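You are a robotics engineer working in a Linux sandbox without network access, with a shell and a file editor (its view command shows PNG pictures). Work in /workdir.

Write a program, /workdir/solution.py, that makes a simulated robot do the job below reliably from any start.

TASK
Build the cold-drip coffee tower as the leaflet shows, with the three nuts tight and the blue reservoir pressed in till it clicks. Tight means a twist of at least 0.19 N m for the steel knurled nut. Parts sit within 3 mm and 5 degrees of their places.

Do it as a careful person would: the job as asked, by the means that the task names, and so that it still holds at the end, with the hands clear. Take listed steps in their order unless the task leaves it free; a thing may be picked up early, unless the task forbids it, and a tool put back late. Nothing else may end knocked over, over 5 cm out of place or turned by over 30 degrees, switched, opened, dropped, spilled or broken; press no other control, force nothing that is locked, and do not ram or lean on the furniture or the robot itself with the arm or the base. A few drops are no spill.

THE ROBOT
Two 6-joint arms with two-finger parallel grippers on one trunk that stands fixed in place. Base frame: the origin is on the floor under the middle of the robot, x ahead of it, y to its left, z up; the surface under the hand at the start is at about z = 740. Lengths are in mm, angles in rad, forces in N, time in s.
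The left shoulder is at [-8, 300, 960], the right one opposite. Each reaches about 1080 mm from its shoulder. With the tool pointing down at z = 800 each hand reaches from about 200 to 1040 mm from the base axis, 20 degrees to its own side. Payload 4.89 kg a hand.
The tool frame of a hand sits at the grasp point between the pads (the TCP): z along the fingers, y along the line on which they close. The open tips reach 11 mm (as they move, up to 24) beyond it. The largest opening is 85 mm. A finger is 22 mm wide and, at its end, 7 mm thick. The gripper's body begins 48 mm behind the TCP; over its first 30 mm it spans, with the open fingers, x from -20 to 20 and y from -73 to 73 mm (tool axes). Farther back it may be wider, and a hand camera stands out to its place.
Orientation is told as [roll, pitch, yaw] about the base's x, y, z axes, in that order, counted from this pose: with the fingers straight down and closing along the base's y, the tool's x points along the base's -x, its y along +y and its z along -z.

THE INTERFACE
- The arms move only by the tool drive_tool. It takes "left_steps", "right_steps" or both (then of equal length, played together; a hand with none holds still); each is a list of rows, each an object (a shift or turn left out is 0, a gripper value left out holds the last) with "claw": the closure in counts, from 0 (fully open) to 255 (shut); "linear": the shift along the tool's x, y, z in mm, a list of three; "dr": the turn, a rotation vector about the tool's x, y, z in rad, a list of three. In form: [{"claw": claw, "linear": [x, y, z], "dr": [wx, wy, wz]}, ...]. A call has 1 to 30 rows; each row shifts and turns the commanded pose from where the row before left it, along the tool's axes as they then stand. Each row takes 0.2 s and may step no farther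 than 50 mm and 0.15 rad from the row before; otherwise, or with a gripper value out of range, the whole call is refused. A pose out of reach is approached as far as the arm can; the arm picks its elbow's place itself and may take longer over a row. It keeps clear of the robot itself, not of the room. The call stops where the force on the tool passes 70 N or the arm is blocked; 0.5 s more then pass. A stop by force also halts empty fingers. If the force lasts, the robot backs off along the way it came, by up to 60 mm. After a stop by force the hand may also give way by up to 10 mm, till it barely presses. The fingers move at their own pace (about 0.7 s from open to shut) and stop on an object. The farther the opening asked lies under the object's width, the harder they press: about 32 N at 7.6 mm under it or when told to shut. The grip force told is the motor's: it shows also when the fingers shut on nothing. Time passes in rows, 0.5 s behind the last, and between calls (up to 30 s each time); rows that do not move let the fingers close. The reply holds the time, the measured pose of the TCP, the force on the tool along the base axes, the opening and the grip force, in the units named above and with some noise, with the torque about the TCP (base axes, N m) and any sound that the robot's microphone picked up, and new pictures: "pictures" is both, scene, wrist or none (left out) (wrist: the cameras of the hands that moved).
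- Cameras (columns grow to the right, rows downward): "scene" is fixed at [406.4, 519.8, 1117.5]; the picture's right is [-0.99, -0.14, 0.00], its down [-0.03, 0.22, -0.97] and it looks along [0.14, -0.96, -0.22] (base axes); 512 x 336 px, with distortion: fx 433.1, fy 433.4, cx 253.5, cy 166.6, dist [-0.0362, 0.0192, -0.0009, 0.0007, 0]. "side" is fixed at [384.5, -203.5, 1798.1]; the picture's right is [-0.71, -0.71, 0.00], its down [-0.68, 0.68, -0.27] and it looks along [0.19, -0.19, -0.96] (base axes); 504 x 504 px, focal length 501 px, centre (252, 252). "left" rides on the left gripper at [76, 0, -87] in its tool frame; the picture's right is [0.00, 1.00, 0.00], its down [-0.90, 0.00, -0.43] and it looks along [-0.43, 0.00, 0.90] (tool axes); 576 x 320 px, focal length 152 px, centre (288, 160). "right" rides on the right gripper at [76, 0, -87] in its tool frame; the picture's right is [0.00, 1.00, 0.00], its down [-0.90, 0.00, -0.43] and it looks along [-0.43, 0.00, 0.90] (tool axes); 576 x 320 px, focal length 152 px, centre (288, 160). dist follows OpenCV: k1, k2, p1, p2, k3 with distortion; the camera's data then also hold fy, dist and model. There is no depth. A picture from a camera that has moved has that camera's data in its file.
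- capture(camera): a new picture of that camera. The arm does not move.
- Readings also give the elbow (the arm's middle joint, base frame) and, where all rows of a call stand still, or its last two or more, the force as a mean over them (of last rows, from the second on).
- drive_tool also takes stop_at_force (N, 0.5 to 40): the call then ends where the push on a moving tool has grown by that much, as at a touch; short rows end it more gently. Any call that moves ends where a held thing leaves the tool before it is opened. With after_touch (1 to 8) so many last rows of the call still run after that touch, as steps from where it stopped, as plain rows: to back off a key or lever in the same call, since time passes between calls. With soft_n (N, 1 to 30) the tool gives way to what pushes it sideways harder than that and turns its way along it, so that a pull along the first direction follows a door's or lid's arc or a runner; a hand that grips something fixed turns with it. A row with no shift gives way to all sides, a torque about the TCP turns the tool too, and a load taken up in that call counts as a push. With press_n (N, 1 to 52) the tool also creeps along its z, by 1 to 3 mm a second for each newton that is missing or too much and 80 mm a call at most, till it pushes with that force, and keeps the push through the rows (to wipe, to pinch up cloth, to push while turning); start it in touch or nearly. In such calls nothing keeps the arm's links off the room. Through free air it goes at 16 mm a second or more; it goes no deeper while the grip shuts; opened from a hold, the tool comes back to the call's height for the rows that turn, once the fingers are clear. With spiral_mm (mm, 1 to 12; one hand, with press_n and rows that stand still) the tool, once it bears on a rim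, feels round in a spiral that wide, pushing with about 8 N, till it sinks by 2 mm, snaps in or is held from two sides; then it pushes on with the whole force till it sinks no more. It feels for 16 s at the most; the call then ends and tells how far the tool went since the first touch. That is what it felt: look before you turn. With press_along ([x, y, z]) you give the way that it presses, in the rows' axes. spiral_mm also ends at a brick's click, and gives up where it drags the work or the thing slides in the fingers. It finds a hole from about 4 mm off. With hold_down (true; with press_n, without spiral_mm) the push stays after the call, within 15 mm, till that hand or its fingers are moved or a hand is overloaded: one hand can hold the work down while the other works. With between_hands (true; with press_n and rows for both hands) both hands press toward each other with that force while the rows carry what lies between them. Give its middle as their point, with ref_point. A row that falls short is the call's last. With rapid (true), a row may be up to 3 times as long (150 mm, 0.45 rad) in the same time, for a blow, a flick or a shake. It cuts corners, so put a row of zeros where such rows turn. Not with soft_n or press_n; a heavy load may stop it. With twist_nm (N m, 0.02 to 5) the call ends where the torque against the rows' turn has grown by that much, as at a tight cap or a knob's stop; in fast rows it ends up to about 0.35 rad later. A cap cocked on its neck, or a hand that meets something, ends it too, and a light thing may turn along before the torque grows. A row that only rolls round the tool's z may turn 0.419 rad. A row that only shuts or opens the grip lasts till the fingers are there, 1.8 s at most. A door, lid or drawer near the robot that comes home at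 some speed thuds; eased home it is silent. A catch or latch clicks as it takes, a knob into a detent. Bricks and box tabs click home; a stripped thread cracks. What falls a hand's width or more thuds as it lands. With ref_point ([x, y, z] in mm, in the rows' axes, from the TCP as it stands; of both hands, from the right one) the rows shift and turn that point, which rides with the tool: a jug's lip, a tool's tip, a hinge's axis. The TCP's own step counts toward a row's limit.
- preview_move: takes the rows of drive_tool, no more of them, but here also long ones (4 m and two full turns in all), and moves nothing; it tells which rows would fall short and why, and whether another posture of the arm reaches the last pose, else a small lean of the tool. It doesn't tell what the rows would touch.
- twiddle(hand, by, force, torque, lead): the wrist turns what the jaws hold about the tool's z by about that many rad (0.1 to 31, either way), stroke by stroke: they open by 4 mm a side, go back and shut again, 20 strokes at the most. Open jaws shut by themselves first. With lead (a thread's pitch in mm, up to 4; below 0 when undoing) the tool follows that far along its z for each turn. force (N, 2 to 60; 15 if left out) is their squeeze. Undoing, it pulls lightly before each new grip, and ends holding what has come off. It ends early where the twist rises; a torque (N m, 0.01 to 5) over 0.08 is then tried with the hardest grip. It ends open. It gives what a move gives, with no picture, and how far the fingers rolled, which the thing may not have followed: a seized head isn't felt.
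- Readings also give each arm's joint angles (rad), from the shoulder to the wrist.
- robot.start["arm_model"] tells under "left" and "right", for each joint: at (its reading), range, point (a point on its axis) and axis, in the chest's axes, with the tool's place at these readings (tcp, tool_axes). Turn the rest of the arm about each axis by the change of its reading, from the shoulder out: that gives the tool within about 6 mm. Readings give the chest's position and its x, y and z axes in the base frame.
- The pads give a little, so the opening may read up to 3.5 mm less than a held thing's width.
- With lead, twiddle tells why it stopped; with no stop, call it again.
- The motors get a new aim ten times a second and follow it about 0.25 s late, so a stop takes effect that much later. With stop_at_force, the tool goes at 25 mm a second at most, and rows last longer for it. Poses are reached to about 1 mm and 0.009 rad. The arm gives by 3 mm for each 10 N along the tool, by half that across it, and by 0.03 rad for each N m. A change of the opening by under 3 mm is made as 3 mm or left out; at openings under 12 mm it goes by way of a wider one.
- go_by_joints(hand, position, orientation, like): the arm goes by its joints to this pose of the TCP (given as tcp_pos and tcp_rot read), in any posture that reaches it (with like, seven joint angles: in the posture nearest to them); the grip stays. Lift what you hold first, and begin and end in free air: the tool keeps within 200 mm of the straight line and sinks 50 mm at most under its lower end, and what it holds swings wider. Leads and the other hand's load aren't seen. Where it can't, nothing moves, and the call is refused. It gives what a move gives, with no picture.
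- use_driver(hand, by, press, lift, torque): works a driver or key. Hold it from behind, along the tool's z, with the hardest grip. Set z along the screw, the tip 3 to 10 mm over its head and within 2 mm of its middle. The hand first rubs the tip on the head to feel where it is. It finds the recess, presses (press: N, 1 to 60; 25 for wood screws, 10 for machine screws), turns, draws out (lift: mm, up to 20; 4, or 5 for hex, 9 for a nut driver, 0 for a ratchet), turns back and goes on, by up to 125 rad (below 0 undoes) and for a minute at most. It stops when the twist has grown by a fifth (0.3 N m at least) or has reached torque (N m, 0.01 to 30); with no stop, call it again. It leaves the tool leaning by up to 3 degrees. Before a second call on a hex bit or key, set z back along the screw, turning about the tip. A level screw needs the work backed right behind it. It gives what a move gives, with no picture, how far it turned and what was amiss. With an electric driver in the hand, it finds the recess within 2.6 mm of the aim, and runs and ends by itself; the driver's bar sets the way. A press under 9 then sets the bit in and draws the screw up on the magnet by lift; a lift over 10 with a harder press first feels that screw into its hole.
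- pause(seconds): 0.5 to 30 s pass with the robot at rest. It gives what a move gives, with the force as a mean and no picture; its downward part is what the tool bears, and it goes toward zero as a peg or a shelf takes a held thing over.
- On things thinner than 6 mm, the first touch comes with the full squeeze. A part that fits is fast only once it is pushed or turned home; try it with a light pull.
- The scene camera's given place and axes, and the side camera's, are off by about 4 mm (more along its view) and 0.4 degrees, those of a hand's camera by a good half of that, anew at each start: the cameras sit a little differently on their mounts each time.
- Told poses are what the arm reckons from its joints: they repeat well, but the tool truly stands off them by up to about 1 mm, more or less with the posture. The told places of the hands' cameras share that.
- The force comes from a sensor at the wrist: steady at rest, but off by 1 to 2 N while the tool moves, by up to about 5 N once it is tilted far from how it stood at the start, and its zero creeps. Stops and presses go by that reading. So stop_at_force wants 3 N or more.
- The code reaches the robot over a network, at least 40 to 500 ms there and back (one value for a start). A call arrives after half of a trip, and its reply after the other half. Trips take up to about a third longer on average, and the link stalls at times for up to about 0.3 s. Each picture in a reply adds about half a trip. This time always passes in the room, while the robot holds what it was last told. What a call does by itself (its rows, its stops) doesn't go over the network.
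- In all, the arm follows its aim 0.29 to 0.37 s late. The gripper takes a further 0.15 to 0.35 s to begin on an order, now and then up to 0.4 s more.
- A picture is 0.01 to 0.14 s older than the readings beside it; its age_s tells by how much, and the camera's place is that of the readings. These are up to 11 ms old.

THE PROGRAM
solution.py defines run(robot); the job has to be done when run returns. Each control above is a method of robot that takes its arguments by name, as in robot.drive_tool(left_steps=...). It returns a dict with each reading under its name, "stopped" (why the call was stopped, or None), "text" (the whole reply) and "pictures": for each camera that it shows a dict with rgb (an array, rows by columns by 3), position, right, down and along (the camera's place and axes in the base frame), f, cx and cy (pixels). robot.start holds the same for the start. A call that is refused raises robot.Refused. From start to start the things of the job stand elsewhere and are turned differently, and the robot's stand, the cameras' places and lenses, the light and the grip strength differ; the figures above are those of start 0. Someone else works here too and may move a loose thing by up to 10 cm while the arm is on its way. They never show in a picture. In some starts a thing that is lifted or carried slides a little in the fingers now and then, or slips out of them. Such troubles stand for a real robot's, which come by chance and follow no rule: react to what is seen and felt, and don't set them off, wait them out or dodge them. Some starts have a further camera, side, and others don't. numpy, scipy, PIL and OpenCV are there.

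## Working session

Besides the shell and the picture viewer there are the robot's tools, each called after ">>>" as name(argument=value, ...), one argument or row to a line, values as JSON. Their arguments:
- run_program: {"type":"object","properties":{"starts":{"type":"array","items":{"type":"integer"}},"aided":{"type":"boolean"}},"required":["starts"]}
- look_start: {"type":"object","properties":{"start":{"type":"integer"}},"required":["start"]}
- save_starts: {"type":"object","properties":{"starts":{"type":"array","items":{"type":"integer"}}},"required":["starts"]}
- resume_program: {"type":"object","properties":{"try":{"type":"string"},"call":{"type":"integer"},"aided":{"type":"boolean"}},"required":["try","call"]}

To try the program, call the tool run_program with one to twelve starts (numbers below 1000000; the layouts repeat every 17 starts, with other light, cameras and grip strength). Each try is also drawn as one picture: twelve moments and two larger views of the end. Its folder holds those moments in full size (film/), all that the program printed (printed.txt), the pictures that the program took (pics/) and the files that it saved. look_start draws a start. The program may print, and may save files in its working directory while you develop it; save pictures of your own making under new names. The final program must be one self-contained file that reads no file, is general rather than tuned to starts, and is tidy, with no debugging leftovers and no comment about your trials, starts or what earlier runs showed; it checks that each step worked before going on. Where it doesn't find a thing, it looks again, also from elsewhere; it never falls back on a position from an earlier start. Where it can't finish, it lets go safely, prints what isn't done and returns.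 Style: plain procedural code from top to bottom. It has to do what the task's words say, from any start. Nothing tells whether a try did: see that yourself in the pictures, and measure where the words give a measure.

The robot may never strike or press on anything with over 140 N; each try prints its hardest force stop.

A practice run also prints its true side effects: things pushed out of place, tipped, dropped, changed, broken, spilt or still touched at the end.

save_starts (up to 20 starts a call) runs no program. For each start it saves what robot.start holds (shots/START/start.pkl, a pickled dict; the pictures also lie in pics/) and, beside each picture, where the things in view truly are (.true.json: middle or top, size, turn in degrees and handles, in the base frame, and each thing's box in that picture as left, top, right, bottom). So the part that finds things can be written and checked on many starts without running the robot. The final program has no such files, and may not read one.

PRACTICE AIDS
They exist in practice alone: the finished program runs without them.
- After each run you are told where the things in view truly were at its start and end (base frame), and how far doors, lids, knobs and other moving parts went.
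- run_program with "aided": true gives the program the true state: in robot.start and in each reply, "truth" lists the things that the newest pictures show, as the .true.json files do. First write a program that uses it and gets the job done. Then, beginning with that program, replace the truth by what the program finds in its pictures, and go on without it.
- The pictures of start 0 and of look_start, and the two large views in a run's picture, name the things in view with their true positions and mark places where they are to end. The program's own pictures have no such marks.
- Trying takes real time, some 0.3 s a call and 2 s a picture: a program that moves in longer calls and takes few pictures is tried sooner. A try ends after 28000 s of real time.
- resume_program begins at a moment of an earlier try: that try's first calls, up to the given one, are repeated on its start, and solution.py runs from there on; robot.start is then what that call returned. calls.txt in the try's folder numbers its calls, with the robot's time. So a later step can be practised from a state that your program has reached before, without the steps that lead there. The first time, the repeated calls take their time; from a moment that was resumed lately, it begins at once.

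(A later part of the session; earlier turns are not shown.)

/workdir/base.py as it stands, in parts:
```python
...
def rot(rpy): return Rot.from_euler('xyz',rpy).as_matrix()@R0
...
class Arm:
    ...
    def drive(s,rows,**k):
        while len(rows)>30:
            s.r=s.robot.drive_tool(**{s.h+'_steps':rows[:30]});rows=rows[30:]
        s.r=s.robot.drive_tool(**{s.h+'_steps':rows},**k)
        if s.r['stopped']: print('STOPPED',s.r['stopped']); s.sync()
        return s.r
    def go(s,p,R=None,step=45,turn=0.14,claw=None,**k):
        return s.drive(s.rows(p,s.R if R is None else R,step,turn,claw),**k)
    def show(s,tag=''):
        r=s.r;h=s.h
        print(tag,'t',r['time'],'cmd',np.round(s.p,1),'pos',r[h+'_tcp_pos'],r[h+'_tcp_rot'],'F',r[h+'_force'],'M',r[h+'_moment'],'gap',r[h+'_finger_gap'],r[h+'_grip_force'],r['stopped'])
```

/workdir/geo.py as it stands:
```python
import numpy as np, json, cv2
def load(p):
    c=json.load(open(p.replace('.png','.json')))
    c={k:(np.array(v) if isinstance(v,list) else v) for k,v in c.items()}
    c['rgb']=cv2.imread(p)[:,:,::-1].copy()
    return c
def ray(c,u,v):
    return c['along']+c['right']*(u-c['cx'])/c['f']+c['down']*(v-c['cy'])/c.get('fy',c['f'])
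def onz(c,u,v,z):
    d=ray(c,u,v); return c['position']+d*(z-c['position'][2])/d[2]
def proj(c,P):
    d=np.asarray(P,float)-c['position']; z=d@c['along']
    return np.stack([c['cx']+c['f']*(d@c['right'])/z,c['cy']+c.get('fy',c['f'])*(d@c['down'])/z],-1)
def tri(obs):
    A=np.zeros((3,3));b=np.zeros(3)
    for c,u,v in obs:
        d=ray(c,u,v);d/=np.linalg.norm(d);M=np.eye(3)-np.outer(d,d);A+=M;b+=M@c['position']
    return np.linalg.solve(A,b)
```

>>> run_program(
  starts=[0],
)

```text
start 0: the program ran to its end; ended at 29 s after 15 calls; force stops 0; side effects: none; picture: runs/003_start0/film.png
truly, at the start (base frame, mm): coffee carafe middle [478.0, -241.0, 776.0], turned -156.0 degrees; copper sleeve middle [377.0, -506.0, 794.0], turned -100.0 degrees; copper sleeve middle [370.0, -553.0, 794.0], turned -100.0 degrees; copper sleeve middle [362.0, -599.0, 794.0], turned -100.0 degrees; three-armed plate middle [799.0, -274.0, 746.0], turned -4.0 degrees; copper sleeve middle [432.0, -516.0, 794.0], turned -100.0 degrees; copper sleeve middle [424.0, -562.0, 794.0], turned -100.0 degrees; copper sleeve middle [416.0, -608.0, 794.0], turned -100.0 degrees; three-armed plate middle [816.0, -467.0, 746.0], turned -92.0 degrees; grounds cylinder middle [541.0, -438.0, 771.0], turned -109.0 degrees; white stone filter middle [503.0, -530.0, 757.0], turned -71.0 degrees; black drip spreader middle [558.0, -622.0, 749.0], turned -128.0 degrees; brass dripper middle [745.0, -620.0, 761.0], turned 59.0 degrees; walnut reservoir cover middle [586.0, -529.0, 754.0], turned -72.0 degrees; steel knurled nut middle [460.0, -659.0, 749.0], turned 174.0 degrees; steel knurled nut middle [445.0, -380.0, 749.0], turned 60.0 degrees
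truly, at the end (base frame, mm): coffee carafe middle [478.0, -241.0, 776.0], turned -156.0 degrees; copper sleeve middle [377.0, -506.0, 794.0], turned -100.0 degrees; copper sleeve middle [370.0, -553.0, 794.0], turned -100.0 degrees; copper sleeve middle [362.0, -599.0, 794.0], turned -100.0 degrees; three-armed plate middle [799.0, -274.0, 746.0], turned -4.0 degrees; copper sleeve middle [432.0, -516.0, 794.0], turned -100.0 degrees; copper sleeve middle [424.0, -562.0, 794.0], turned -100.0 degrees; copper sleeve middle [416.0, -608.0, 794.0], turned -100.0 degrees; three-armed plate middle [816.0, -467.0, 746.0], turned -92.0 degrees; grounds cylinder middle [541.0, -438.0, 771.0], turned -109.0 degrees; white stone filter middle [503.0, -530.0, 757.0], turned -71.0 degrees; black drip spreader middle [558.0, -622.0, 749.0], turned -128.0 degrees; brass dripper middle [745.0, -620.0, 761.0], turned 59.0 degrees; walnut reservoir cover middle [586.0, -529.0, 754.0], turned -72.0 degrees; steel knurled nut middle [460.0, -659.0, 749.0], turned 174.0 degrees; steel knurled nut middle [445.0, -380.0, 749.0], turned 60.0 degrees
8.5] pos [974.2, -422.4, 957.5] [0.002, -0.745, -0.005] F [-0.7, -0.7, -0.3] M [0.08, -0.19, 0.04] gap 85.2 0.0 None
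 t 19.7 cmd [ 974.3 -320.   958.5] pos [975.2, -322.4, 957.0] [0.003, -0.743, -0.007] F [-0.2, -0.9, -0.7] M [0.1, -0.14, 0.06] gap 85.2 0.0 None
STOPPED stopped in row 2 (right hand): the arm was blocked (forearm on something outside); the commanded pose is now the measured one
 t 21.1 cmd [ 949.8 -322.4  910.8] pos [949.8, -322.4, 910.8] [0.003, -0.747, -0.005] F [-0.3, -0.4, -0.3] M [0.05, -0.12, 0.02] gap 85.2 0.1 stopped in row 2 (right hand): the arm was blocked (forearm on something outside); the commanded pose is now the measured one
 t 22.7 cmd [ 936.3 -420.   882.5] pos [936.4, -420.6, 882.7] [0.005, -0.756, -0.005] F [-0.4, -0.4, -0.5] M [0.05, -0.17, 0.02] gap 85.2 0.1 None
 t 24.3 cmd [ 936.3 -520.   882.5] pos [936.1, -520.3, 883.1] [0.005, -0.754, -0.005] F [-0.1, -0.1, -0.6] M [0.0, -0.13, -0.02] gap 85.2 0.1 None
STOPPED stopped in row 2 (right hand): the arm was blocked (forearm on something outside); the commanded pose is now the measured one
 t 25.6 cmd [ 936.8 -548.1  882.9] pos [936.8, -548.1, 882.9] [0.002, -0.754, -0.005] F [-0.1, 1.0, 0.0] M [-0.05, -0.11, -0.07] gap 85.2 0.0 stopped in row 2 (right hand): the arm was blocked (forearm on something outside); the commanded pose is now the measured one
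time: 25.6
left_tcp_pos: [559.9, -16.9, 1018.9]
left_tcp_rot: [0.0, 0.0, 0.0]
left_force: [-0.1, 0.0, 0.0]
left_moment: [0.0, -0.01, -0.01]
left_finger_gap: 85.2
left_grip_force: 0.1
left_joint angles: [0.515, 0.408, 0.0, 1.391, 1.799, 1.571, 0.515]
left_elbow: [204.1, 330.8, 1350.2]
right_tcp_pos: [936.8, -548.1, 882.9]
right_tcp_rot: [0.002, -0.754, -0.005]
right_force: [-0.1, 1.0, 0.0]
right_moment: [-0.05, -0.11, -0.07]
right_finger_gap: 85.2
right_grip_force: 0.0
right_joint angles: [-0.365, 0.873, 0.0, 1.36, 2.951, 1.325, -0.267]
right_elbow: [366.0, -529.8, 1233.0]
right joints allow a turn about the tool's z of: [3.316, -2.793]
the right forearm leant on something, up to 51 N
chest position: [-0.1, 0.2, 959.9]
chest axes: [[1.0, -0.0002, 0.0001], [0.0002, 1.0, -0.0002], [-0.0001, 0.0002, 1.0]]
hardest press of base, trunk or arm so far: 35 N
stops so far: 4
stopped in row 2 (right hand): the arm was blocked (forearm on something outside); the commanded pose is now the measured one
 t 28.6 cmd [ 600. -480. 1100.] pos [600.3, -481.8, 1099.9] [0.0, 0.0, 0.002] F [0.4, 0.2, 0.2] M [-0.01, 0.07, 0.0] gap 85.2 0.0 None
```

```bash
cd /workdir; cat runs/003_start0/printed.txt | sed -n 1,40p | cut -c1-260; ls runs/003_start0 runs/003_start0/pics; cat runs/003_start0/calls.txt | cut -c1-200
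```

```text
time: 2.6
left_tcp_pos: [560.2, -16.5, 1018.9]
left_tcp_rot: [0.0, 0.0, 0.002]
left_force: [0.3, 0.0, -0.4]
left_mean force: [-0.06, -0.11, -0.19]
left_moment: [0.01, 0.03, 0.0]
left_finger_gap: 85.2
left_grip_force: 0.0
left_joint angles: [0.515, 0.408, 0.0, 1.393, 1.801, 1.571, 0.515]
left_elbow: [203.2, 331.1, 1350.0]
right_tcp_pos: [433.9, -493.6, 1054.3]
right_tcp_rot: [0.0, 0.0, 0.0]
right_force: [0.0, 0.0, -0.2]
right_mean force: [-0.03, -0.07, -0.06]
right_moment: [0.0, 0.0, 0.0]
right_finger_gap: 85.2
right_grip_force: 0.1
right_joint angles: [-0.553, -0.309, 0.0, 2.056, 1.747, 1.571, -0.553]
right_elbow: [-46.0, -345.9, 1364.9]
chest position: [-0.0, 0.0, 959.9]
chest axes: [[1.0, 0.0, 0.0], [0.0, 1.0, 0.0], [0.0, 0.0, 1.0]]
 t 4.7 cmd [ 600. -480. 1100.] pos [599.4, -480.8, 1099.8] [-0.004, -0.747, -0.004] F [-0.6, -0.4, -0.4] M [0.03, -0.19, 0.03] gap 85.2 0.1 None
 t 8.5 cmd [1012.4 -320.  1034.5] pos [1012.9, -320.9, 1036.0] [-0.002, -0.752, -0.004] F [-0.1, -0.1, -0.9] M [0.03, -0.17, 0.0] gap 85.2 0.2 None
 t 11.0 cmd [1012.4 -420.  1034.5] pos [1012.5, -421.0, 1034.9] [-0.002, -0.752, -0.004] F [-0.8, 0.2, -0.8] M [0.0, -0.23, -0.05] gap 85.2 0.0 None
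 t 12.6 cmd [1012.4 -520.  1034.5] pos [1012.2, -520.4, 1034.6] [0.0, -0.75, -0.003] F [0.0, -0.3, -0.7] M [0.01, -0.13, -0.02] gap 85.2 0.1 None
STOPPED stopped in row 2 (right hand): the arm was blocked (forearm on something outside); the commanded pose is now the measured one
 t 13.9 cmd [1012.2 -543.3 1034.7] pos [1012.2, -543.3, 1034.7] [-0.002, -0.749, 0.0] F [-0.3, -0.5, -0.6] M [0.07, -0.15, 0.01] gap 85.2 0.0 stopped in row 2 (right hand): the arm was blocked (forearm on something outside); the commanded pose is now the measu
STOPPED stopped in row 3 (right hand): the arm was blocked (forearm on something outside); the commanded pose is now the measured one
 t 15.1 cmd [1008.6 -542.6 1029.8] pos [1008.6, -542.6, 1029.8] [-0.005, -0.756, 0.012] F [-0.2, -0.4, -0.6] M [0.06, -0.17, 0.0] gap 85.2 0.1 stopped in row 3 (right hand): the arm was blocked (forearm on something outside); the commanded pose is now the meas
 t 16.5 cmd [ 974.3 -520.   958.5] pos [974.0, -522.4, 957.5] [0.004, -0.747, -0.005] F [-0.2, -0.6, 0.0] M [0.03, -0.08, 0.04] gap 85.2 0.0 None
 t 18.1 cmd [ 974.3 -420.   958.5] pos [974.2, -422.4, 957.5] [0.002, -0.745, -0.005] F [-0.7, -0.7, -0.3] M [0.08, -0.19, 0.04] gap 85.2 0.0 None
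 t 19.7 cmd [ 974.3 -320.   958.5] pos [975.2, -322.4, 957.0] [0.003, -0.743, -0.007] F [-0.2, -0.9, -0.7] M [0.1, -0.14, 0.06] gap 85.2 0.0 None
STOPPED stopped in row 2 (right hand): the arm was blocked (forearm on something outside); the commanded pose is now the measured one
 t 21.1 cmd [ 949.8 -322.4  910.8] pos [949.8, -322.4, 910.8] [0.003, -0.747, -0.005] F [-0.3, -0.4, -0.3] M [0.05, -0.12, 0.02] gap 85.2 0.1 stopped in row 2 (right hand): the arm was blocked (forearm on something outside); the commanded pose is now the measu
 t 22.7 cmd [ 936.3 -420.   882.5] pos [936.4, -420.6, 882.7] [0.005, -0.756, -0.005] F [-0.4, -0.4, -0.5] M [0.05, -0.17, 0.02] gap 85.2 0.1 None
 t 24.3 cmd [ 936.3 -520.   882.5] pos [936.1, -520.3, 883.1] [0.005, -0.754, -0.005] F [-0.1, -0.1, -0.6] M [0.0, -0.13, -0.02] gap 85.2 0.1 None
STOPPED stopped in row 2 (right hand): the arm was blocked (forearm on something outside); the commanded pose is now the measured one
 t 25.6 cmd [ 936.8 -548.1  882.9] pos [936.8, -548.1, 882.9] [0.002, -0.754, -0.005] F [-0.1, 1.0, 0.0] M [-0.05, -0.11, -0.07] gap 85.2 0.0 stopped in row 2 (right hand): the arm was blocked (forearm on something outside); the commanded pose is now the measu
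time: 25.6
left_tcp_pos: [559.9, -16.9, 1018.9]
runs/003_start0:
calls.txt
film
film.png
pics
printed.txt
solution.py

runs/003_start0/pics:
000_left.json
000_left.png
000_right.json
000_right.png
000_scene.json
000_scene.png
000_side.json
000_side.png
003_right.json
003_right.png
005_right.json
005_right.png
006_right.json
006_right.png
007_right.json
007_right.png
009_right.json
009_right.png
010_right.json
010_right.png
011_right.json
011_right.png
012_right.json
012_right.png
014_right.json
014_right.png
015_right.json
015_right.png
016_right.json
016_right.png
017_right.json
017_right.png
019_right.json
019_right.png
019_scene.json
019_scene.png
1 2.6 s pause
2 4.7 s drive_tool
3 8.5 s drive_tool
4 11.0 s drive_tool
5 12.6 s drive_tool
6 13.9 s drive_tool
7 15.1 s drive_tool
8 16.5 s drive_tool
9 18.1 s drive_tool
10 19.7 s drive_tool
11 21.1 s drive_tool
12 22.7 s drive_tool
13 24.3 s drive_tool
14 25.6 s drive_tool
15 28.6 s drive_tool
```

View /workdir/runs/003_start0/film.png

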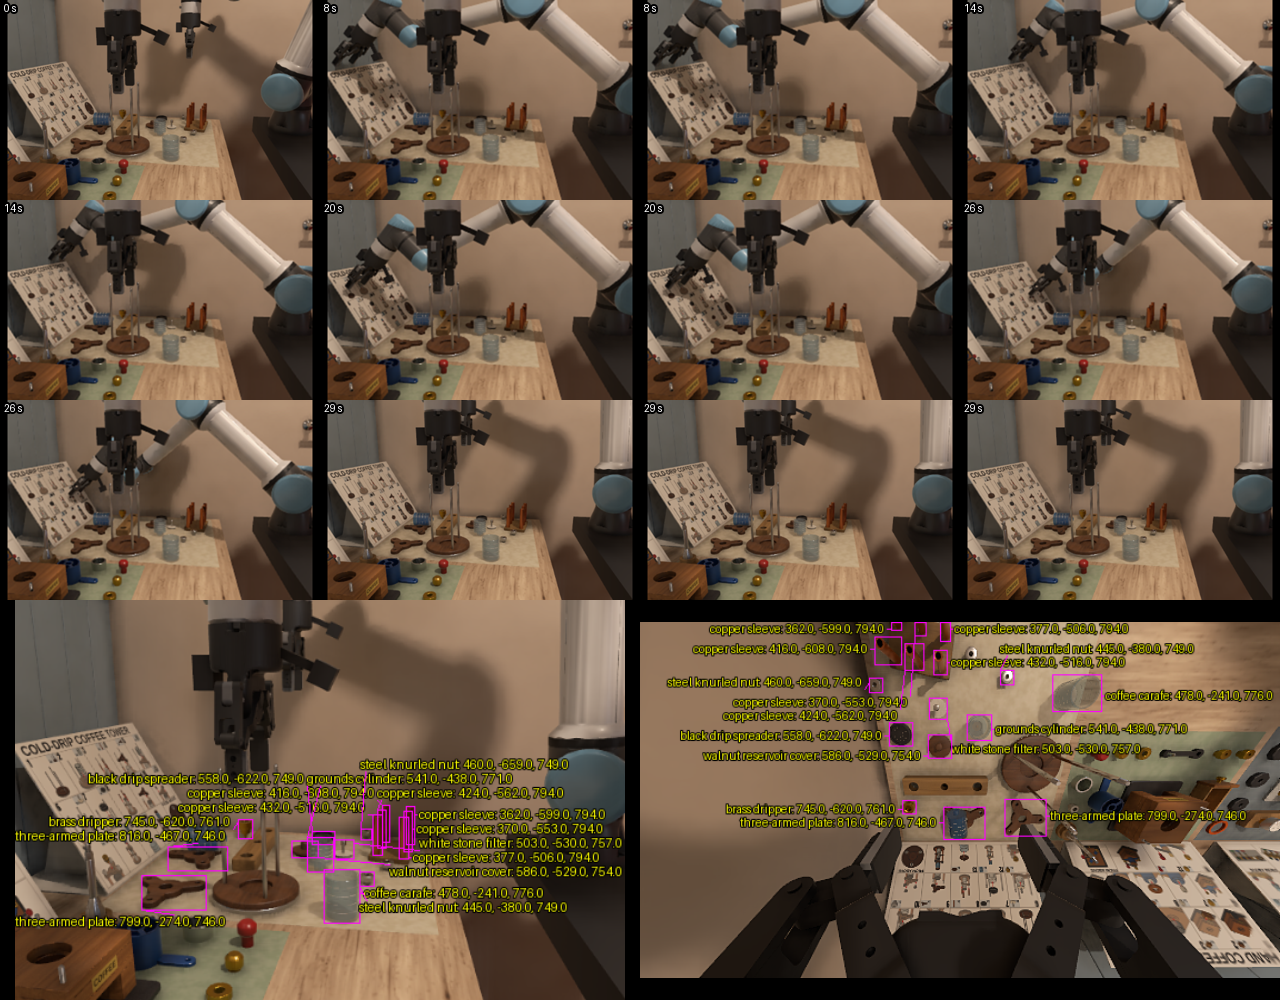

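```bash
cd /workdir; python3 -c "
from geo import *
import glob
ims=[]
for k in [3,5,7,12,11,10,15,16,17]:
    c=load(f'runs/003_start0/pics/{k:03d}_right.png')
    a=c['rgb'][::-1,::-1,::-1][90:320,130:446]
    ims.append(cv2.resize(a,None,fx=2,fy=2,interpolation=cv2.INTER_CUBIC))
cv2.imwrite('v/a.png',np.vstack([np.hstack(ims[i*3:i*3+3]) for i in range(3)]))
"
```

```text
(no output)
```

View /workdir/v/a.png

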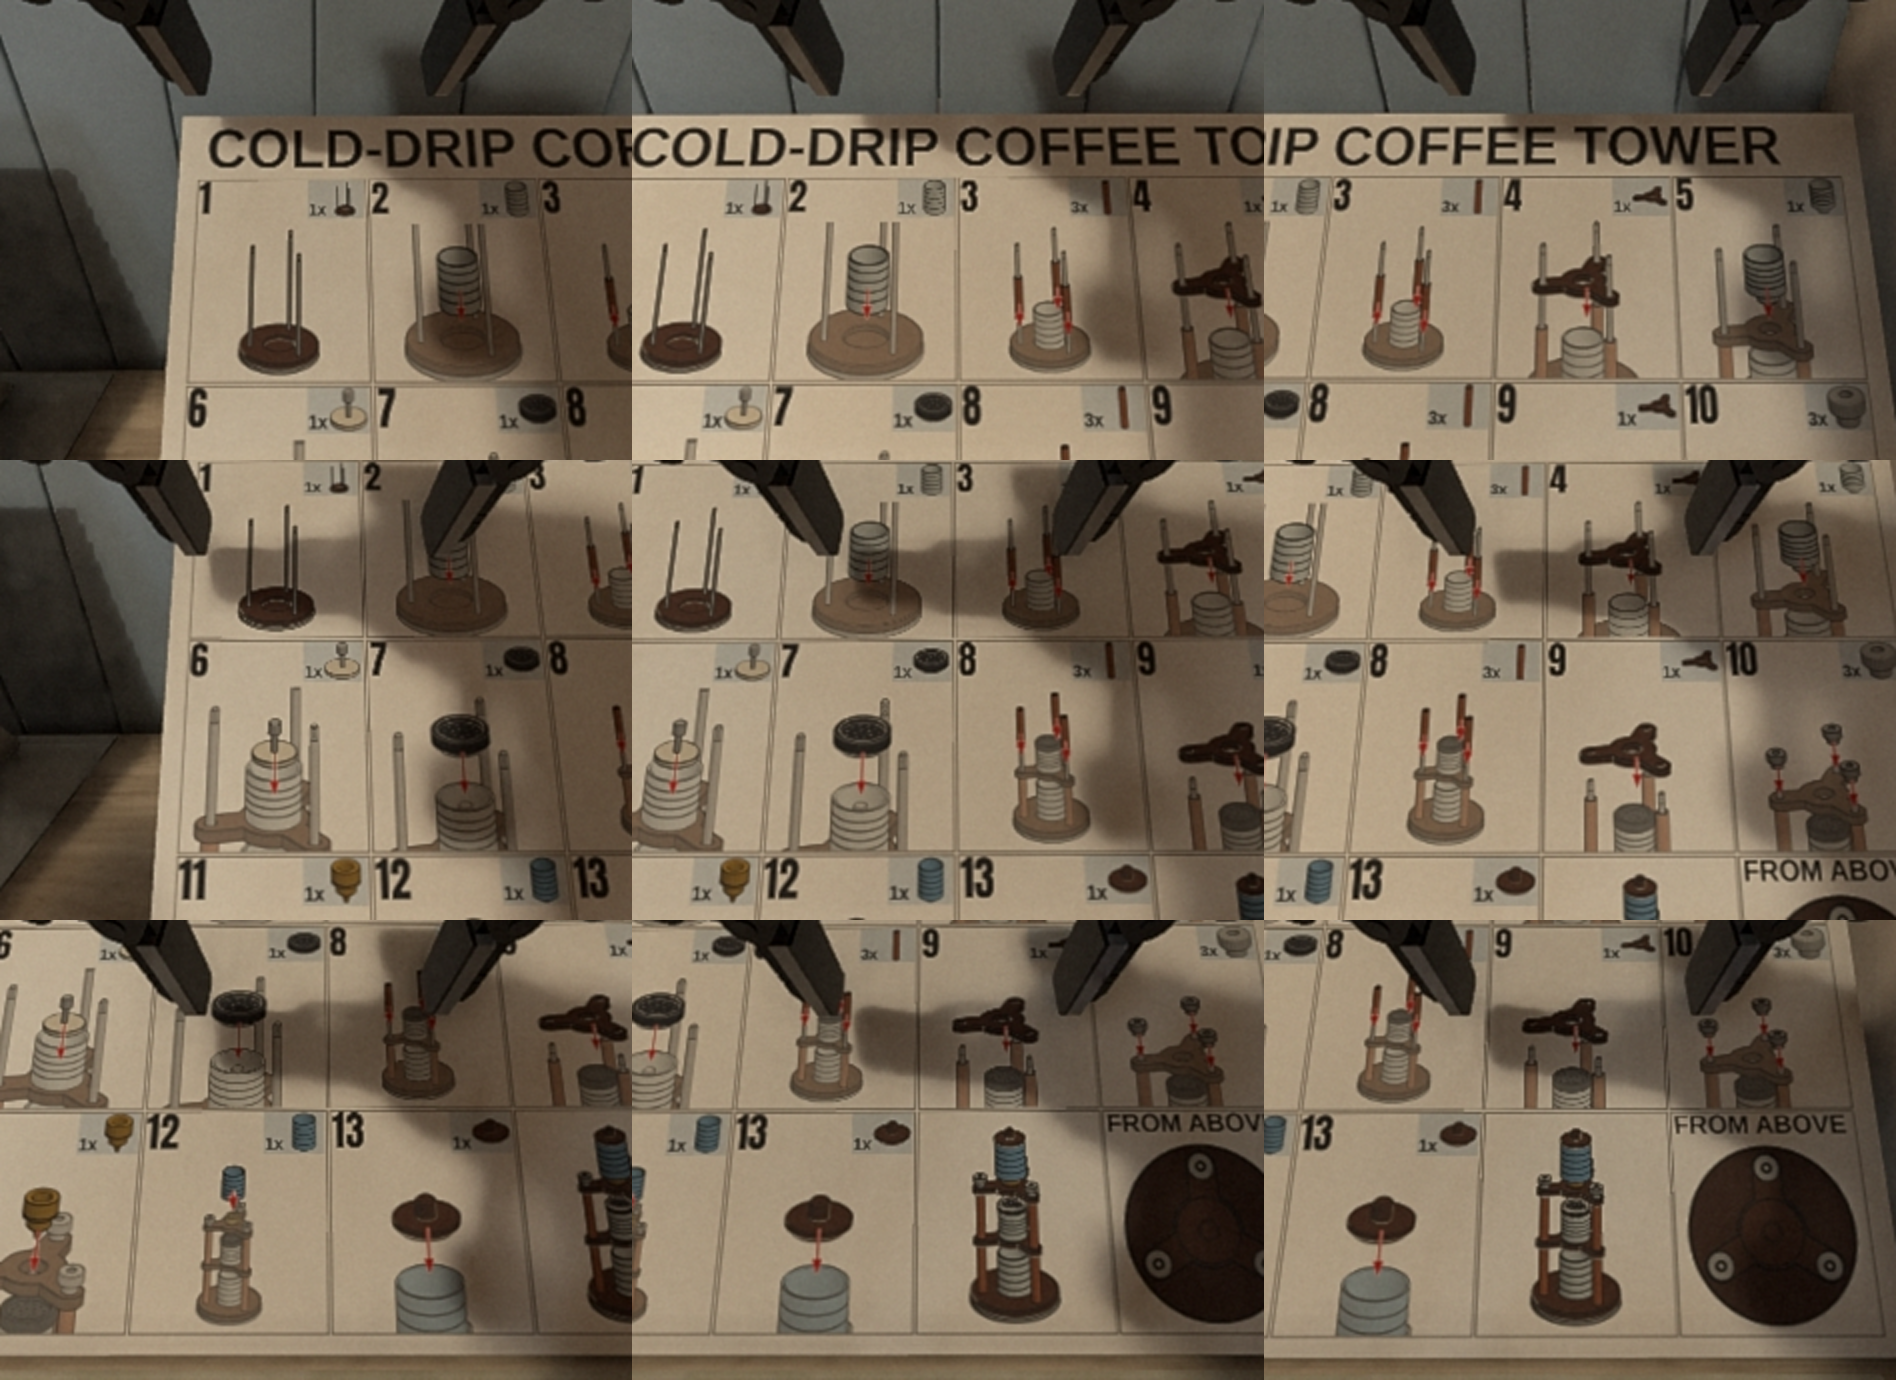

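```bash
cd /workdir; cat > kin.py <<'E'
import numpy as np
from scipy.spatial.transform import Rotation as Rot
def Rz(a): c,s=np.cos(a),np.sin(a); return np.array([[c,-s,0],[s,c,0],[0,0,1.]])
def fk_model(m,q):
    R=np.eye(3);t=np.zeros(3);pts=[];axs=[]
    for i in range(7):
        p=np.array(m['point'][i]);a=np.array(m['axis'][i])
        pts.append(R@p+t);axs.append(R@a)
        if np.linalg.norm(a)<.5: continue
        Q=Rot.from_rotvec(a/np.linalg.norm(a)*(q[i]-m['at'][i])).as_matrix()
        t=t+R@(p-Q@p);R=R@Q
    return np.array(pts)+[0,0,960],np.array(axs),R@np.array(m['tcp'])+t+[0,0,960],R@np.array(m['tool_axes']).T
E
python3 -c "
from kin import *
import pickle
np.set_printoptions(precision=2,suppress=True)
for s in (0,1,5):
  d=pickle.load(open(f'shots/{s}/start.pkl','rb'))
  for h in ('right','left'):
    m=d['arm_model'][h]
    p,a,t,R=fk_model(m,[0,0,0,np.pi/2,np.pi/2,np.pi/2,0]);print(h,p.tolist() if 0 else p.round(1).tolist(),a.round(3).tolist(),t,R.round(3).tolist())
d=pickle.load(open(f'shots/0/start.pkl','rb'))
p,a,t,R=fk_model(d['arm_model']['right'],[-0.365, 0.873, 0.0, 1.36, 2.951, 1.325, -0.267]);print(p,t,p[4]-20*a[1]-[0,40,0])
"

```

```text
right [[60.0, -420.0, 960.0], [60.0, -282.0, 960.0], [60.0, -282.0, 960.0], [60.0, -412.9, 1385.0], [452.0, -413.0, 1385.0], [451.9, -286.0, 1385.0], [552.0, -286.0, 1285.0]] [[0.0, 0.0, 1.0], [0.0, 1.0, 0.0], [0.0, 0.0, 0.0], [0.0, 1.0, -0.0], [-0.0, -1.0, -0.0], [-1.0, 0.0, 0.0], [-0.0, 0.0, -1.0]] [ 551.98 -285.96 1142.99] [[-1.0, -0.0, -0.0], [-0.0, 1.0, 0.0], [0.0, 0.0, -1.0]]
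left [[60.0, 420.0, 960.0], [60.0, 282.0, 960.0], [60.0, 282.0, 960.0], [60.0, 413.0, 1385.0], [452.0, 413.0, 1384.9], [452.0, 286.0, 1384.9], [552.1, 286.0, 1285.0]] [[0.0, 0.0, -1.0], [-0.0, 1.0, 0.0], [0.0, 0.0, 0.0], [-0.0, 1.0, -0.0], [0.0, -1.0, 0.0], [1.0, 0.0, -0.0], [0.0, 0.0, 1.0]] [ 552.08  286.   1142.86] [[-1.0, -0.0, -0.0], [-0.0, 1.0, -0.0], [0.0, -0.0, -1.0]]
right [[60.0, -420.0, 960.0], [60.0, -282.0, 960.0], [60.0, -282.0, 960.0], [60.0, -413.0, 1385.0], [452.0, -413.0, 1385.0], [452.0, -286.0, 1385.0], [551.9, -286.0, 1285.0]] [[0.0, 0.0, 1.0], [-0.0, 1.0, 0.0], [0.0, 0.0, 0.0], [-0.0, 1.0, 0.0], [0.0, -1.0, -0.0], [-1.0, -0.0, 0.0], [-0.0, -0.0, -1.0]] [ 551.97 -286.04 1142.92] [[-1.0, -0.0, -0.0], [-0.0, 1.0, -0.0], [0.0, -0.0, -1.0]]
left [[60.0, 420.0, 960.0], [60.0, 282.0, 960.0], [60.0, 282.0, 960.0], [60.0, 413.0, 1385.0], [452.1, 413.0, 1385.0], [452.0, 286.0, 1385.0], [552.0, 286.1, 1285.0]] [[0.0, 0.0, -1.0], [0.0, 1.0, 0.0], [0.0, 0.0, 0.0], [0.0, 1.0, -0.0], [-0.0, -1.0, 0.0], [1.0, -0.0, -0.0], [0.0, -0.0, 1.0]] [ 551.95  286.06 1142.98] [[-1.0, -0.0, -0.0], [-0.0, 1.0, 0.0], [0.0, 0.0, -1.0]]
right [[60.0, -420.0, 960.0], [60.0, -282.0, 960.0], [60.0, -282.0, 960.0], [60.0, -413.0, 1385.0], [452.0, -412.9, 1385.0], [452.0, -286.0, 1385.0], [552.0, -286.0, 1285.0]] [[0.0, 0.0, 1.0], [-0.0, 1.0, 0.0], [0.0, 0.0, 0.0], [-0.0, 1.0, -0.0], [0.0, -1.0, 0.0], [-1.0, -0.0, -0.0], [0.0, -0.0, -1.0]] [ 552.01 -286.   1142.94] [[-1.0, 0.0, 0.0], [0.0, 1.0, -0.0], [-0.0, -0.0, -1.0]]
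left [[60.0, 420.0, 960.0], [60.0, 281.9, 960.0], [60.0, 281.9, 960.0], [60.1, 413.0, 1385.1], [452.0, 413.1, 1385.0], [452.1, 286.0, 1385.0], [552.0, 286.0, 1285.0]] [[0.0, 0.0, -1.0], [-0.0, 1.0, 0.0], [0.0, 0.0, 0.0], [-0.0, 1.0, 0.0], [0.0, -1.0, -0.0], [1.0, 0.0, 0.0], [0.0, 0.0, 1.0]] [ 552.05  285.99 1142.97] [[-1.0, -0.0, -0.0], [-0.0, 1.0, -0.0], [0.0, -0.0, -1.0]]
[[  60.   -420.    960.  ]
 [ 109.3  -291.07  960.  ]
 [ 109.3  -291.07  960.  ]
 [ 366.71 -529.67 1233.06]
 [ 655.51 -640.09  992.06]
 [ 700.79 -521.41  991.99]
 [ 839.49 -548.36  984.75]] [ 936.45 -548.4   881.01] [ 648.37 -698.77  992.06]
```

```bash
cd /workdir; cat > solution.py <<'E'
import sys; sys.path.insert(0,'/workdir')
from base import *
def run(robot):
    l=Arm(robot,'left')
    a=Arm(robot,'right')
    l.go([450,220,1040],rot([0,0,0.14]),pictures='scene'); l.show()
    l.go([450,220,1040],rot([0,0,0.14+np.pi/2]),pictures='scene'); l.show()
    for c in (85,170,255):
        l.drive([{'claw':c}],pictures='both'); l.show()
    l.go([450,220,1040],rot([0,0,0.14]),pictures='scene'); l.show()
    l.go([450,220,1000],rot([0,0,0.14-np.pi/2]),pictures='scene'); l.show()
    for c in (0,20,40,60,100,130,160,190,210,220,230,240):
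        l.drive([{'claw':c}]); l.show(c)
    # close-ups
    a.go([434,-493,1054],claw=0)
    def look(T,yaw,tilt,dist,z0=None):
        R=Rot.from_euler('z',yaw).as_matrix()@rot([0,-tilt,0])
        al=R@np.array([-0.43,0,0.9])
        cam=np.array(T)-al*dist
        p=cam-R@np.array([76,0,-87])
        a.go([a.p[0],a.p[1],max(a.p[2],p[2],900)])
        a.go([p[0],p[1],a.p[2]],R)
        a.go(p,R,pictures='wrist');a.show()
    look([478,-241,776],0,0,190)
    look([445,-380,749],0,0,130)
    look([541,-438,771],0,0,170)
    look([503,-490,757],0,0,150)
    look([586,-500,754],0,0,150)
    look([700,-490,760],0,0,190)
    look([800,-480,775],0,0,160)
    a.go([a.p[0],a.p[1],1020])
    a.go([640,-300,1020],pictures='wrist')
    a.go([790,-300,1020],pictures='wrist')
    a.go([700,-300,1000],pictures='wrist')
    a.go([500,-300,1000],pictures='wrist')
    a.go([400,-500,900],pictures='wrist')
    print(a.r.get('truth'))
E
```

```text
(no output)
```

>>> run_program(
  starts=[0],
  aided=true,
)

```text
start 0: the program ran to its end; ended at 81 s after 47 calls; force stops 0; side effects: none; picture: runs/004_start0/film.png
truly, at the start (base frame, mm): coffee carafe middle [478.0, -241.0, 776.0], turned -156.0 degrees; copper sleeve middle [377.0, -506.0, 794.0], turned -100.0 degrees; copper sleeve middle [370.0, -553.0, 794.0], turned -100.0 degrees; copper sleeve middle [362.0, -599.0, 794.0], turned -100.0 degrees; three-armed plate middle [799.0, -274.0, 746.0], turned -4.0 degrees; copper sleeve middle [432.0, -516.0, 794.0], turned -100.0 degrees; copper sleeve middle [424.0, -562.0, 794.0], turned -100.0 degrees; copper sleeve middle [416.0, -608.0, 794.0], turned -100.0 degrees; three-armed plate middle [816.0, -467.0, 746.0], turned -92.0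 degrees; grounds cylinder middle [541.0, -438.0, 771.0], turned -109.0 degrees; white stone filter middle [503.0, -530.0, 757.0], turned -71.0 degrees; black drip spreader middle [558.0, -622.0, 749.0], turned -128.0 degrees; brass dripper middle [745.0, -620.0, 761.0], turned 59.0 degrees; walnut reservoir cover middle [586.0, -529.0, 754.0], turned -72.0 degrees; steel knurled nut middle [460.0, -659.0, 749.0], turned 174.0 degrees; steel knurled nut middle [445.0, -380.0, 749.0], turned 60.0 degrees
truly, at the end (base frame, mm): coffee carafe middle [478.0, -241.0, 776.0], turned -156.0 degrees; copper sleeve middle [377.0, -506.0, 794.0], turned -100.0 degrees; copper sleeve middle [370.0, -553.0, 794.0], turned -100.0 degrees; copper sleeve middle [362.0, -599.0, 794.0], turned -100.0 degrees; three-armed plate middle [799.0, -274.0, 746.0], turned -4.0 degrees; copper sleeve middle [432.0, -516.0, 794.0], turned -100.0 degrees; copper sleeve middle [424.0, -562.0, 794.0], turned -100.0 degrees; copper sleeve middle [416.0, -608.0, 794.0], turned -100.0 degrees; three-armed plate middle [816.0, -467.0, 746.0], turned -92.0 degrees; grounds cylinder middle [541.0, -438.0, 771.0], turned -109.0 degrees; white stone filter middle [503.0, -530.0, 757.0], turned -71.0 degrees; black drip spreader middle [558.0, -622.0, 749.0], turned -128.0 degrees; brass dripper middle [745.0, -620.0, 761.0], turned 59.0 degrees; walnut reservoir cover middle [586.0, -529.0, 754.0], turned -72.0 degrees; steel knurled nut middle [445.0, -380.0, 749.0], turned 60.0 degrees; steel knurled nut middle [408.0, -457.0, 749.0], turned 70.0 degrees
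.2 0.2 None
 t 68.7 cmd [ 807.2 -480.   832. ] pos [807.6, -480.4, 833.0] [0.0, 0.0, 0.0] F [0.2, -0.3, 0.6] M [0.07, 0.01, 0.0] gap 85.2 0.0 None
[{'name': 'coffee carafe', 'centre': [478.0, -241.0, 776.0], 'size': [56.0, 56.0, 72.0], 'yaw': -156.0, 'tilt': 0, 'foot_top_z': [740.0, 812.0]}, {'name': 'copper sleeve', 'centre': [377.0, -506.0, 794.0], 'size': [16.0, 16.0, 84.0], 'yaw': -100.0, 'tilt': 0, 'foot_top_z': [752.0, 836.0]}, {'name': 'copper sleeve', 'centre': [370.0, -553.0, 794.0], 'size': [16.0, 16.0, 84.0], 'yaw': -100.0, 'tilt': 0, 'foot_top_z': [752.0, 836.0]}, {'name': 'copper sleeve', 'centre': [362.0, -599.0, 794.0], 'size': [16.0, 16.0, 84.0], 'yaw': -100.0, 'tilt': 0, 'foot_top_z': [752.0, 836.0]}, {'name': 'three-armed plate', 'centre': [799.0, -274.0, 746.0], 'size': [125.0, 112.0, 12.0], 'yaw': -4.0, 'tilt': 0, 'foot_top_z': [740.0, 752.0]}, {'name': 'copper sleeve', 'centre': [432.0, -516.0, 794.0], 'size': [16.0, 16.0, 84.0], 'yaw': -100.0, 'tilt': 0, 'foot_top_z': [752.0, 836.0]}, {'name': 'copper sleeve', 'centre': [424.0, -562.0, 794.0], 'size': [16.0, 16.0, 84.0], 'yaw': -100.0, 'tilt': 0, 'foot_top_z': [752.0, 836.0]}, {'name': 'copper sleeve', 'centre': [416.0, -608.0, 794.0], 'size': [16.0, 16.0, 84.0], 'yaw': -100.0, 'tilt': 0, 'foot_top_z': [752.0, 836.0]}, {'name': 'three-armed plate', 'centre': [816.0, -467.0, 746.0], 'size': [125.0, 112.0, 12.0], 'yaw': -92.0, 'tilt': 0, 'foot_top_z': [740.0, 752.0]}, {'name': 'grounds cylinder', 'centre': [541.0, -438.0, 771.0], 'size': [50.0, 50.0, 62.0], 'yaw': -109.0, 'tilt': 0, 'foot_top_z': [740.0, 802.0]}, {'name': 'white stone filter', 'centre': [503.0, -530.0, 757.0], 'size': [41.0, 41.0, 35.0], 'yaw': -71.0, 'tilt': 0, 'foot_top_z': [740.0, 775.0]}, {'name': 'black drip spreader', 'centre':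 [558.0, -622.0, 749.0], 'size': [52.0, 52.0, 18.0], 'yaw': -128.0, 'tilt': 0, 'foot_top_z': [740.0, 758.0]}, {'name': 'brass dripper', 'centre': [745.0, -620.0, 761.0], 'size': [34.0, 34.0, 42.0], 'yaw': 59.0, 'tilt': 0, 'foot_top_z': [740.0, 782.0]}, {'name': 'walnut reservoir cover', 'centre': [586.0, -529.0, 754.0], 'size': [58.0, 58.0, 28.0], 'yaw': -72.0, 'tilt': 0, 'foot_top_z': [740.0, 768.0]}, {'name': 'steel knurled nut', 'centre': [445.0, -380.0, 749.0], 'size': [25.0, 25.0, 19.0], 'yaw': 60.0, 'tilt': 0, 'foot_top_z': [740.0, 759.0]}, {'name': 'steel knurled nut', 'centre': [408.0, -457.0, 749.0], 'size': [25.0, 25.0, 19.0], 'yaw': 70.0, 'tilt': 0, 'foot_top_z': [740.0, 759.0]}]
```

```bash
cd /workdir; cut -c1-170 runs/004_start0/printed.txt | head -28; ls runs/004_start0/pics/*.png | xargs -n1 basename | tr '\n' ' '; python3 -c "
from geo import *
import glob
fs=sorted(glob.glob('runs/004_start0/pics/*scene.png'))[1:]
ims=[cv2.resize(cv2.convertScaleAbs(cv2.imread(f)[0:300,110:400],alpha=2),None,fx=1.7,fy=1.7,interpolation=cv2.INTER_CUBIC) for f in fs]
ims.append(ims[0]*0)
cv2.imwrite('v/a.png',np.vstack([np.hstack(ims[i*4:i*4+4]) for i in range(2)]))
"
```

```text
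 t 2.0 cmd [ 450.  220. 1040.] pos [450.5, 219.9, 1039.7] [-0.001, -0.002, 0.138] F [0.3, -0.1, -0.2] M [0.02, 0.04, -0.02] gap 85.2 0.0 None
 t 5.4 cmd [ 450.  220. 1040.] pos [450.4, 219.8, 1039.7] [0.003, 0.0, 1.709] F [0.1, -0.6, 0.1] M [0.07, 0.0, 0.03] gap 85.2 0.1 None
 t 7.2 cmd [ 450.  220. 1040.] pos [450.4, 219.8, 1039.7] [0.004, 0.0, 1.707] F [-0.1, -0.4, -0.1] M [0.05, -0.01, 0.02] gap 57.2 0.0 None
 t 9.1 cmd [ 450.  220. 1040.] pos [450.4, 219.8, 1039.7] [0.004, 0.0, 1.707] F [0.3, -0.4, -0.1] M [0.05, 0.05, 0.03] gap 28.4 0.0 None
 t 10.8 cmd [ 450.  220. 1040.] pos [450.4, 219.8, 1039.7] [0.004, 0.0, 1.707] F [0.2, -0.6, 0.0] M [0.08, 0.03, 0.02] gap 0.0 22.6 None
 t 14.3 cmd [ 450.  220. 1040.] pos [450.1, 219.6, 1039.6] [0.001, 0.0, 0.14] F [0.1, -0.6, 0.3] M [0.09, 0.03, 0.0] gap 0.0 23.0 None
 t 17.6 cmd [ 450.  220. 1000.] pos [450.5, 220.1, 1000.6] [-0.002, 0.002, -1.431] F [-0.2, 0.0, 0.6] M [0.01, -0.03, 0.02] gap 0.0 22.6 None
0 t 19.6 cmd [ 450.  220. 1000.] pos [450.4, 220.2, 1000.6] [-0.002, 0.002, -1.43] F [0.1, 0.1, 0.2] M [0.0, 0.01, 0.02] gap 85.2 0.0 None
20 t 21.1 cmd [ 450.  220. 1000.] pos [450.4, 220.2, 1000.6] [-0.002, 0.002, -1.43] F [-0.1, 0.0, 0.4] M [0.0, -0.01, 0.02] gap 78.4 0.0 None
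40 t 22.4 cmd [ 450.  220. 1000.] pos [450.4, 220.2, 1000.6] [-0.002, 0.002, -1.43] F [-0.2, -0.1, 0.2] M [0.02, -0.03, 0.02] gap 72.4 0.0 None
60 t 23.9 cmd [ 450.  220. 1000.] pos [450.4, 220.2, 1000.6] [-0.002, 0.002, -1.43] F [0.0, -0.1, 0.3] M [0.03, 0.0, 0.02] gap 65.2 0.1 None
100 t 25.3 cmd [ 450.  220. 1000.] pos [450.4, 220.2, 1000.6] [-0.002, 0.002, -1.43] F [0.4, 0.0, 0.2] M [0.01, 0.05, 0.03] gap 51.2 0.3 None
130 t 26.8 cmd [ 450.  220. 1000.] pos [450.4, 220.2, 1000.6] [-0.002, 0.002, -1.43] F [0.1, 0.2, 0.6] M [-0.01, 0.0, 0.02] gap 41.2 0.0 None
160 t 28.5 cmd [ 450.  220. 1000.] pos [450.4, 220.2, 1000.6] [-0.002, 0.002, -1.43] F [-0.2, 0.1, 0.2] M [-0.01, -0.05, 0.03] gap 31.6 0.1 None
190 t 30.0 cmd [ 450.  220. 1000.] pos [450.4, 220.2, 1000.6] [-0.002, 0.002, -1.43] F [0.2, 0.4, 0.4] M [-0.05, 0.02, 0.03] gap 21.6 0.0 None
210 t 31.4 cmd [ 450.  220. 1000.] pos [450.4, 220.2, 1000.6] [-0.002, 0.002, -1.43] F [0.0, 0.0, 0.4] M [0.01, 0.0, 0.03] gap 15.6 0.0 None
220 t 33.1 cmd [ 450.  220. 1000.] pos [450.4, 220.2, 1000.6] [-0.002, 0.002, -1.43] F [-0.1, -0.3, 0.6] M [0.05, -0.02, 0.02] gap 11.6 0.1 None
230 t 35.0 cmd [ 450.  220. 1000.] pos [450.4, 220.2, 1000.6] [-0.002, 0.002, -1.43] F [0.0, 0.1, 0.2] M [-0.01, 0.0, 0.03] gap 9.2 0.0 None
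240 t 37.1 cmd [ 450.  220. 1000.] pos [450.4, 220.2, 1000.6] [-0.002, 0.002, -1.43] F [-0.2, 0.2, 0.6] M [-0.02, -0.05, 0.03] gap 4.4 0.2 None
 t 43.1 cmd [ 472.3 -241.   860. ] pos [472.8, -240.6, 860.1] [0.0, 0.0, 0.0] F [0.5, -0.2, 0.3] M [0.0, 0.04, 0.01] gap 85.2 0.0 None
 t 47.5 cmd [ 465.1 -380.   779. ] pos [465.2, -379.8, 778.8] [0.0, 0.002, 0.0] F [0.4, -0.2, 0.2] M [0.0, 0.06, 0.01] gap 85.2 0.1 None
 t 51.8 cmd [ 543.9 -438.   837. ] pos [544.5, -438.4, 837.5] [0.0, 0.0, 0.0] F [0.2, -0.5, 0.2] M [0.09, 0.01, 0.01] gap 85.2 0.0 None
 t 56.0 cmd [ 514.5 -490.   805. ] pos [514.6, -490.3, 807.6] [0.009, 0.0, 0.004] F [-3.2, -1.3, 9.7] M [0.48, 0.04, 0.13] gap 85.6 0.0 None
 t 60.3 cmd [ 597.5 -500.   802. ] pos [598.0, -500.0, 802.0] [0.0, 0.0, 0.0] F [0.3, -0.3, 0.1] M [0.06, 0.04, 0.0] gap 85.2 0.0 None
 t 64.6 cmd [ 694.3 -490.   844. ] pos [694.2, -490.5, 844.3] [0.0, 0.0, 0.0] F [0.3, -0.3, 0.4] M [0.04, 0.02, 0.03] gap 85.2 0.2 None
 t 68.7 cmd [ 807.2 -480.   832. ] pos [807.6, -480.4, 833.0] [0.0, 0.0, 0.0] F [0.2, -0.3, 0.6] M [0.07, 0.01, 0.0] gap 85.2 0.0 None
[{'name': 'coffee carafe', 'centre': [478.0, -241.0, 776.0], 'size': [56.0, 56.0, 72.0], 'yaw': -156.0, 'tilt': 0, 'foot_top_z': [740.0, 812.0]}, {'name': 'copper sleeve'
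000_left.png 000_right.png 000_scene.png 000_side.png 001_scene.png 002_scene.png 003_left.png 003_scene.png 004_left.png 004_scene.png 005_left.png 005_scene.png 006_scene.png 007_scene.png 027_right.png 030_right.png 034_right.png 038_right.png 042_right.png 045_right.png 049_right.png 052_right.png 053_right.png 054_right.png 056_right.png 057_right.png 
```

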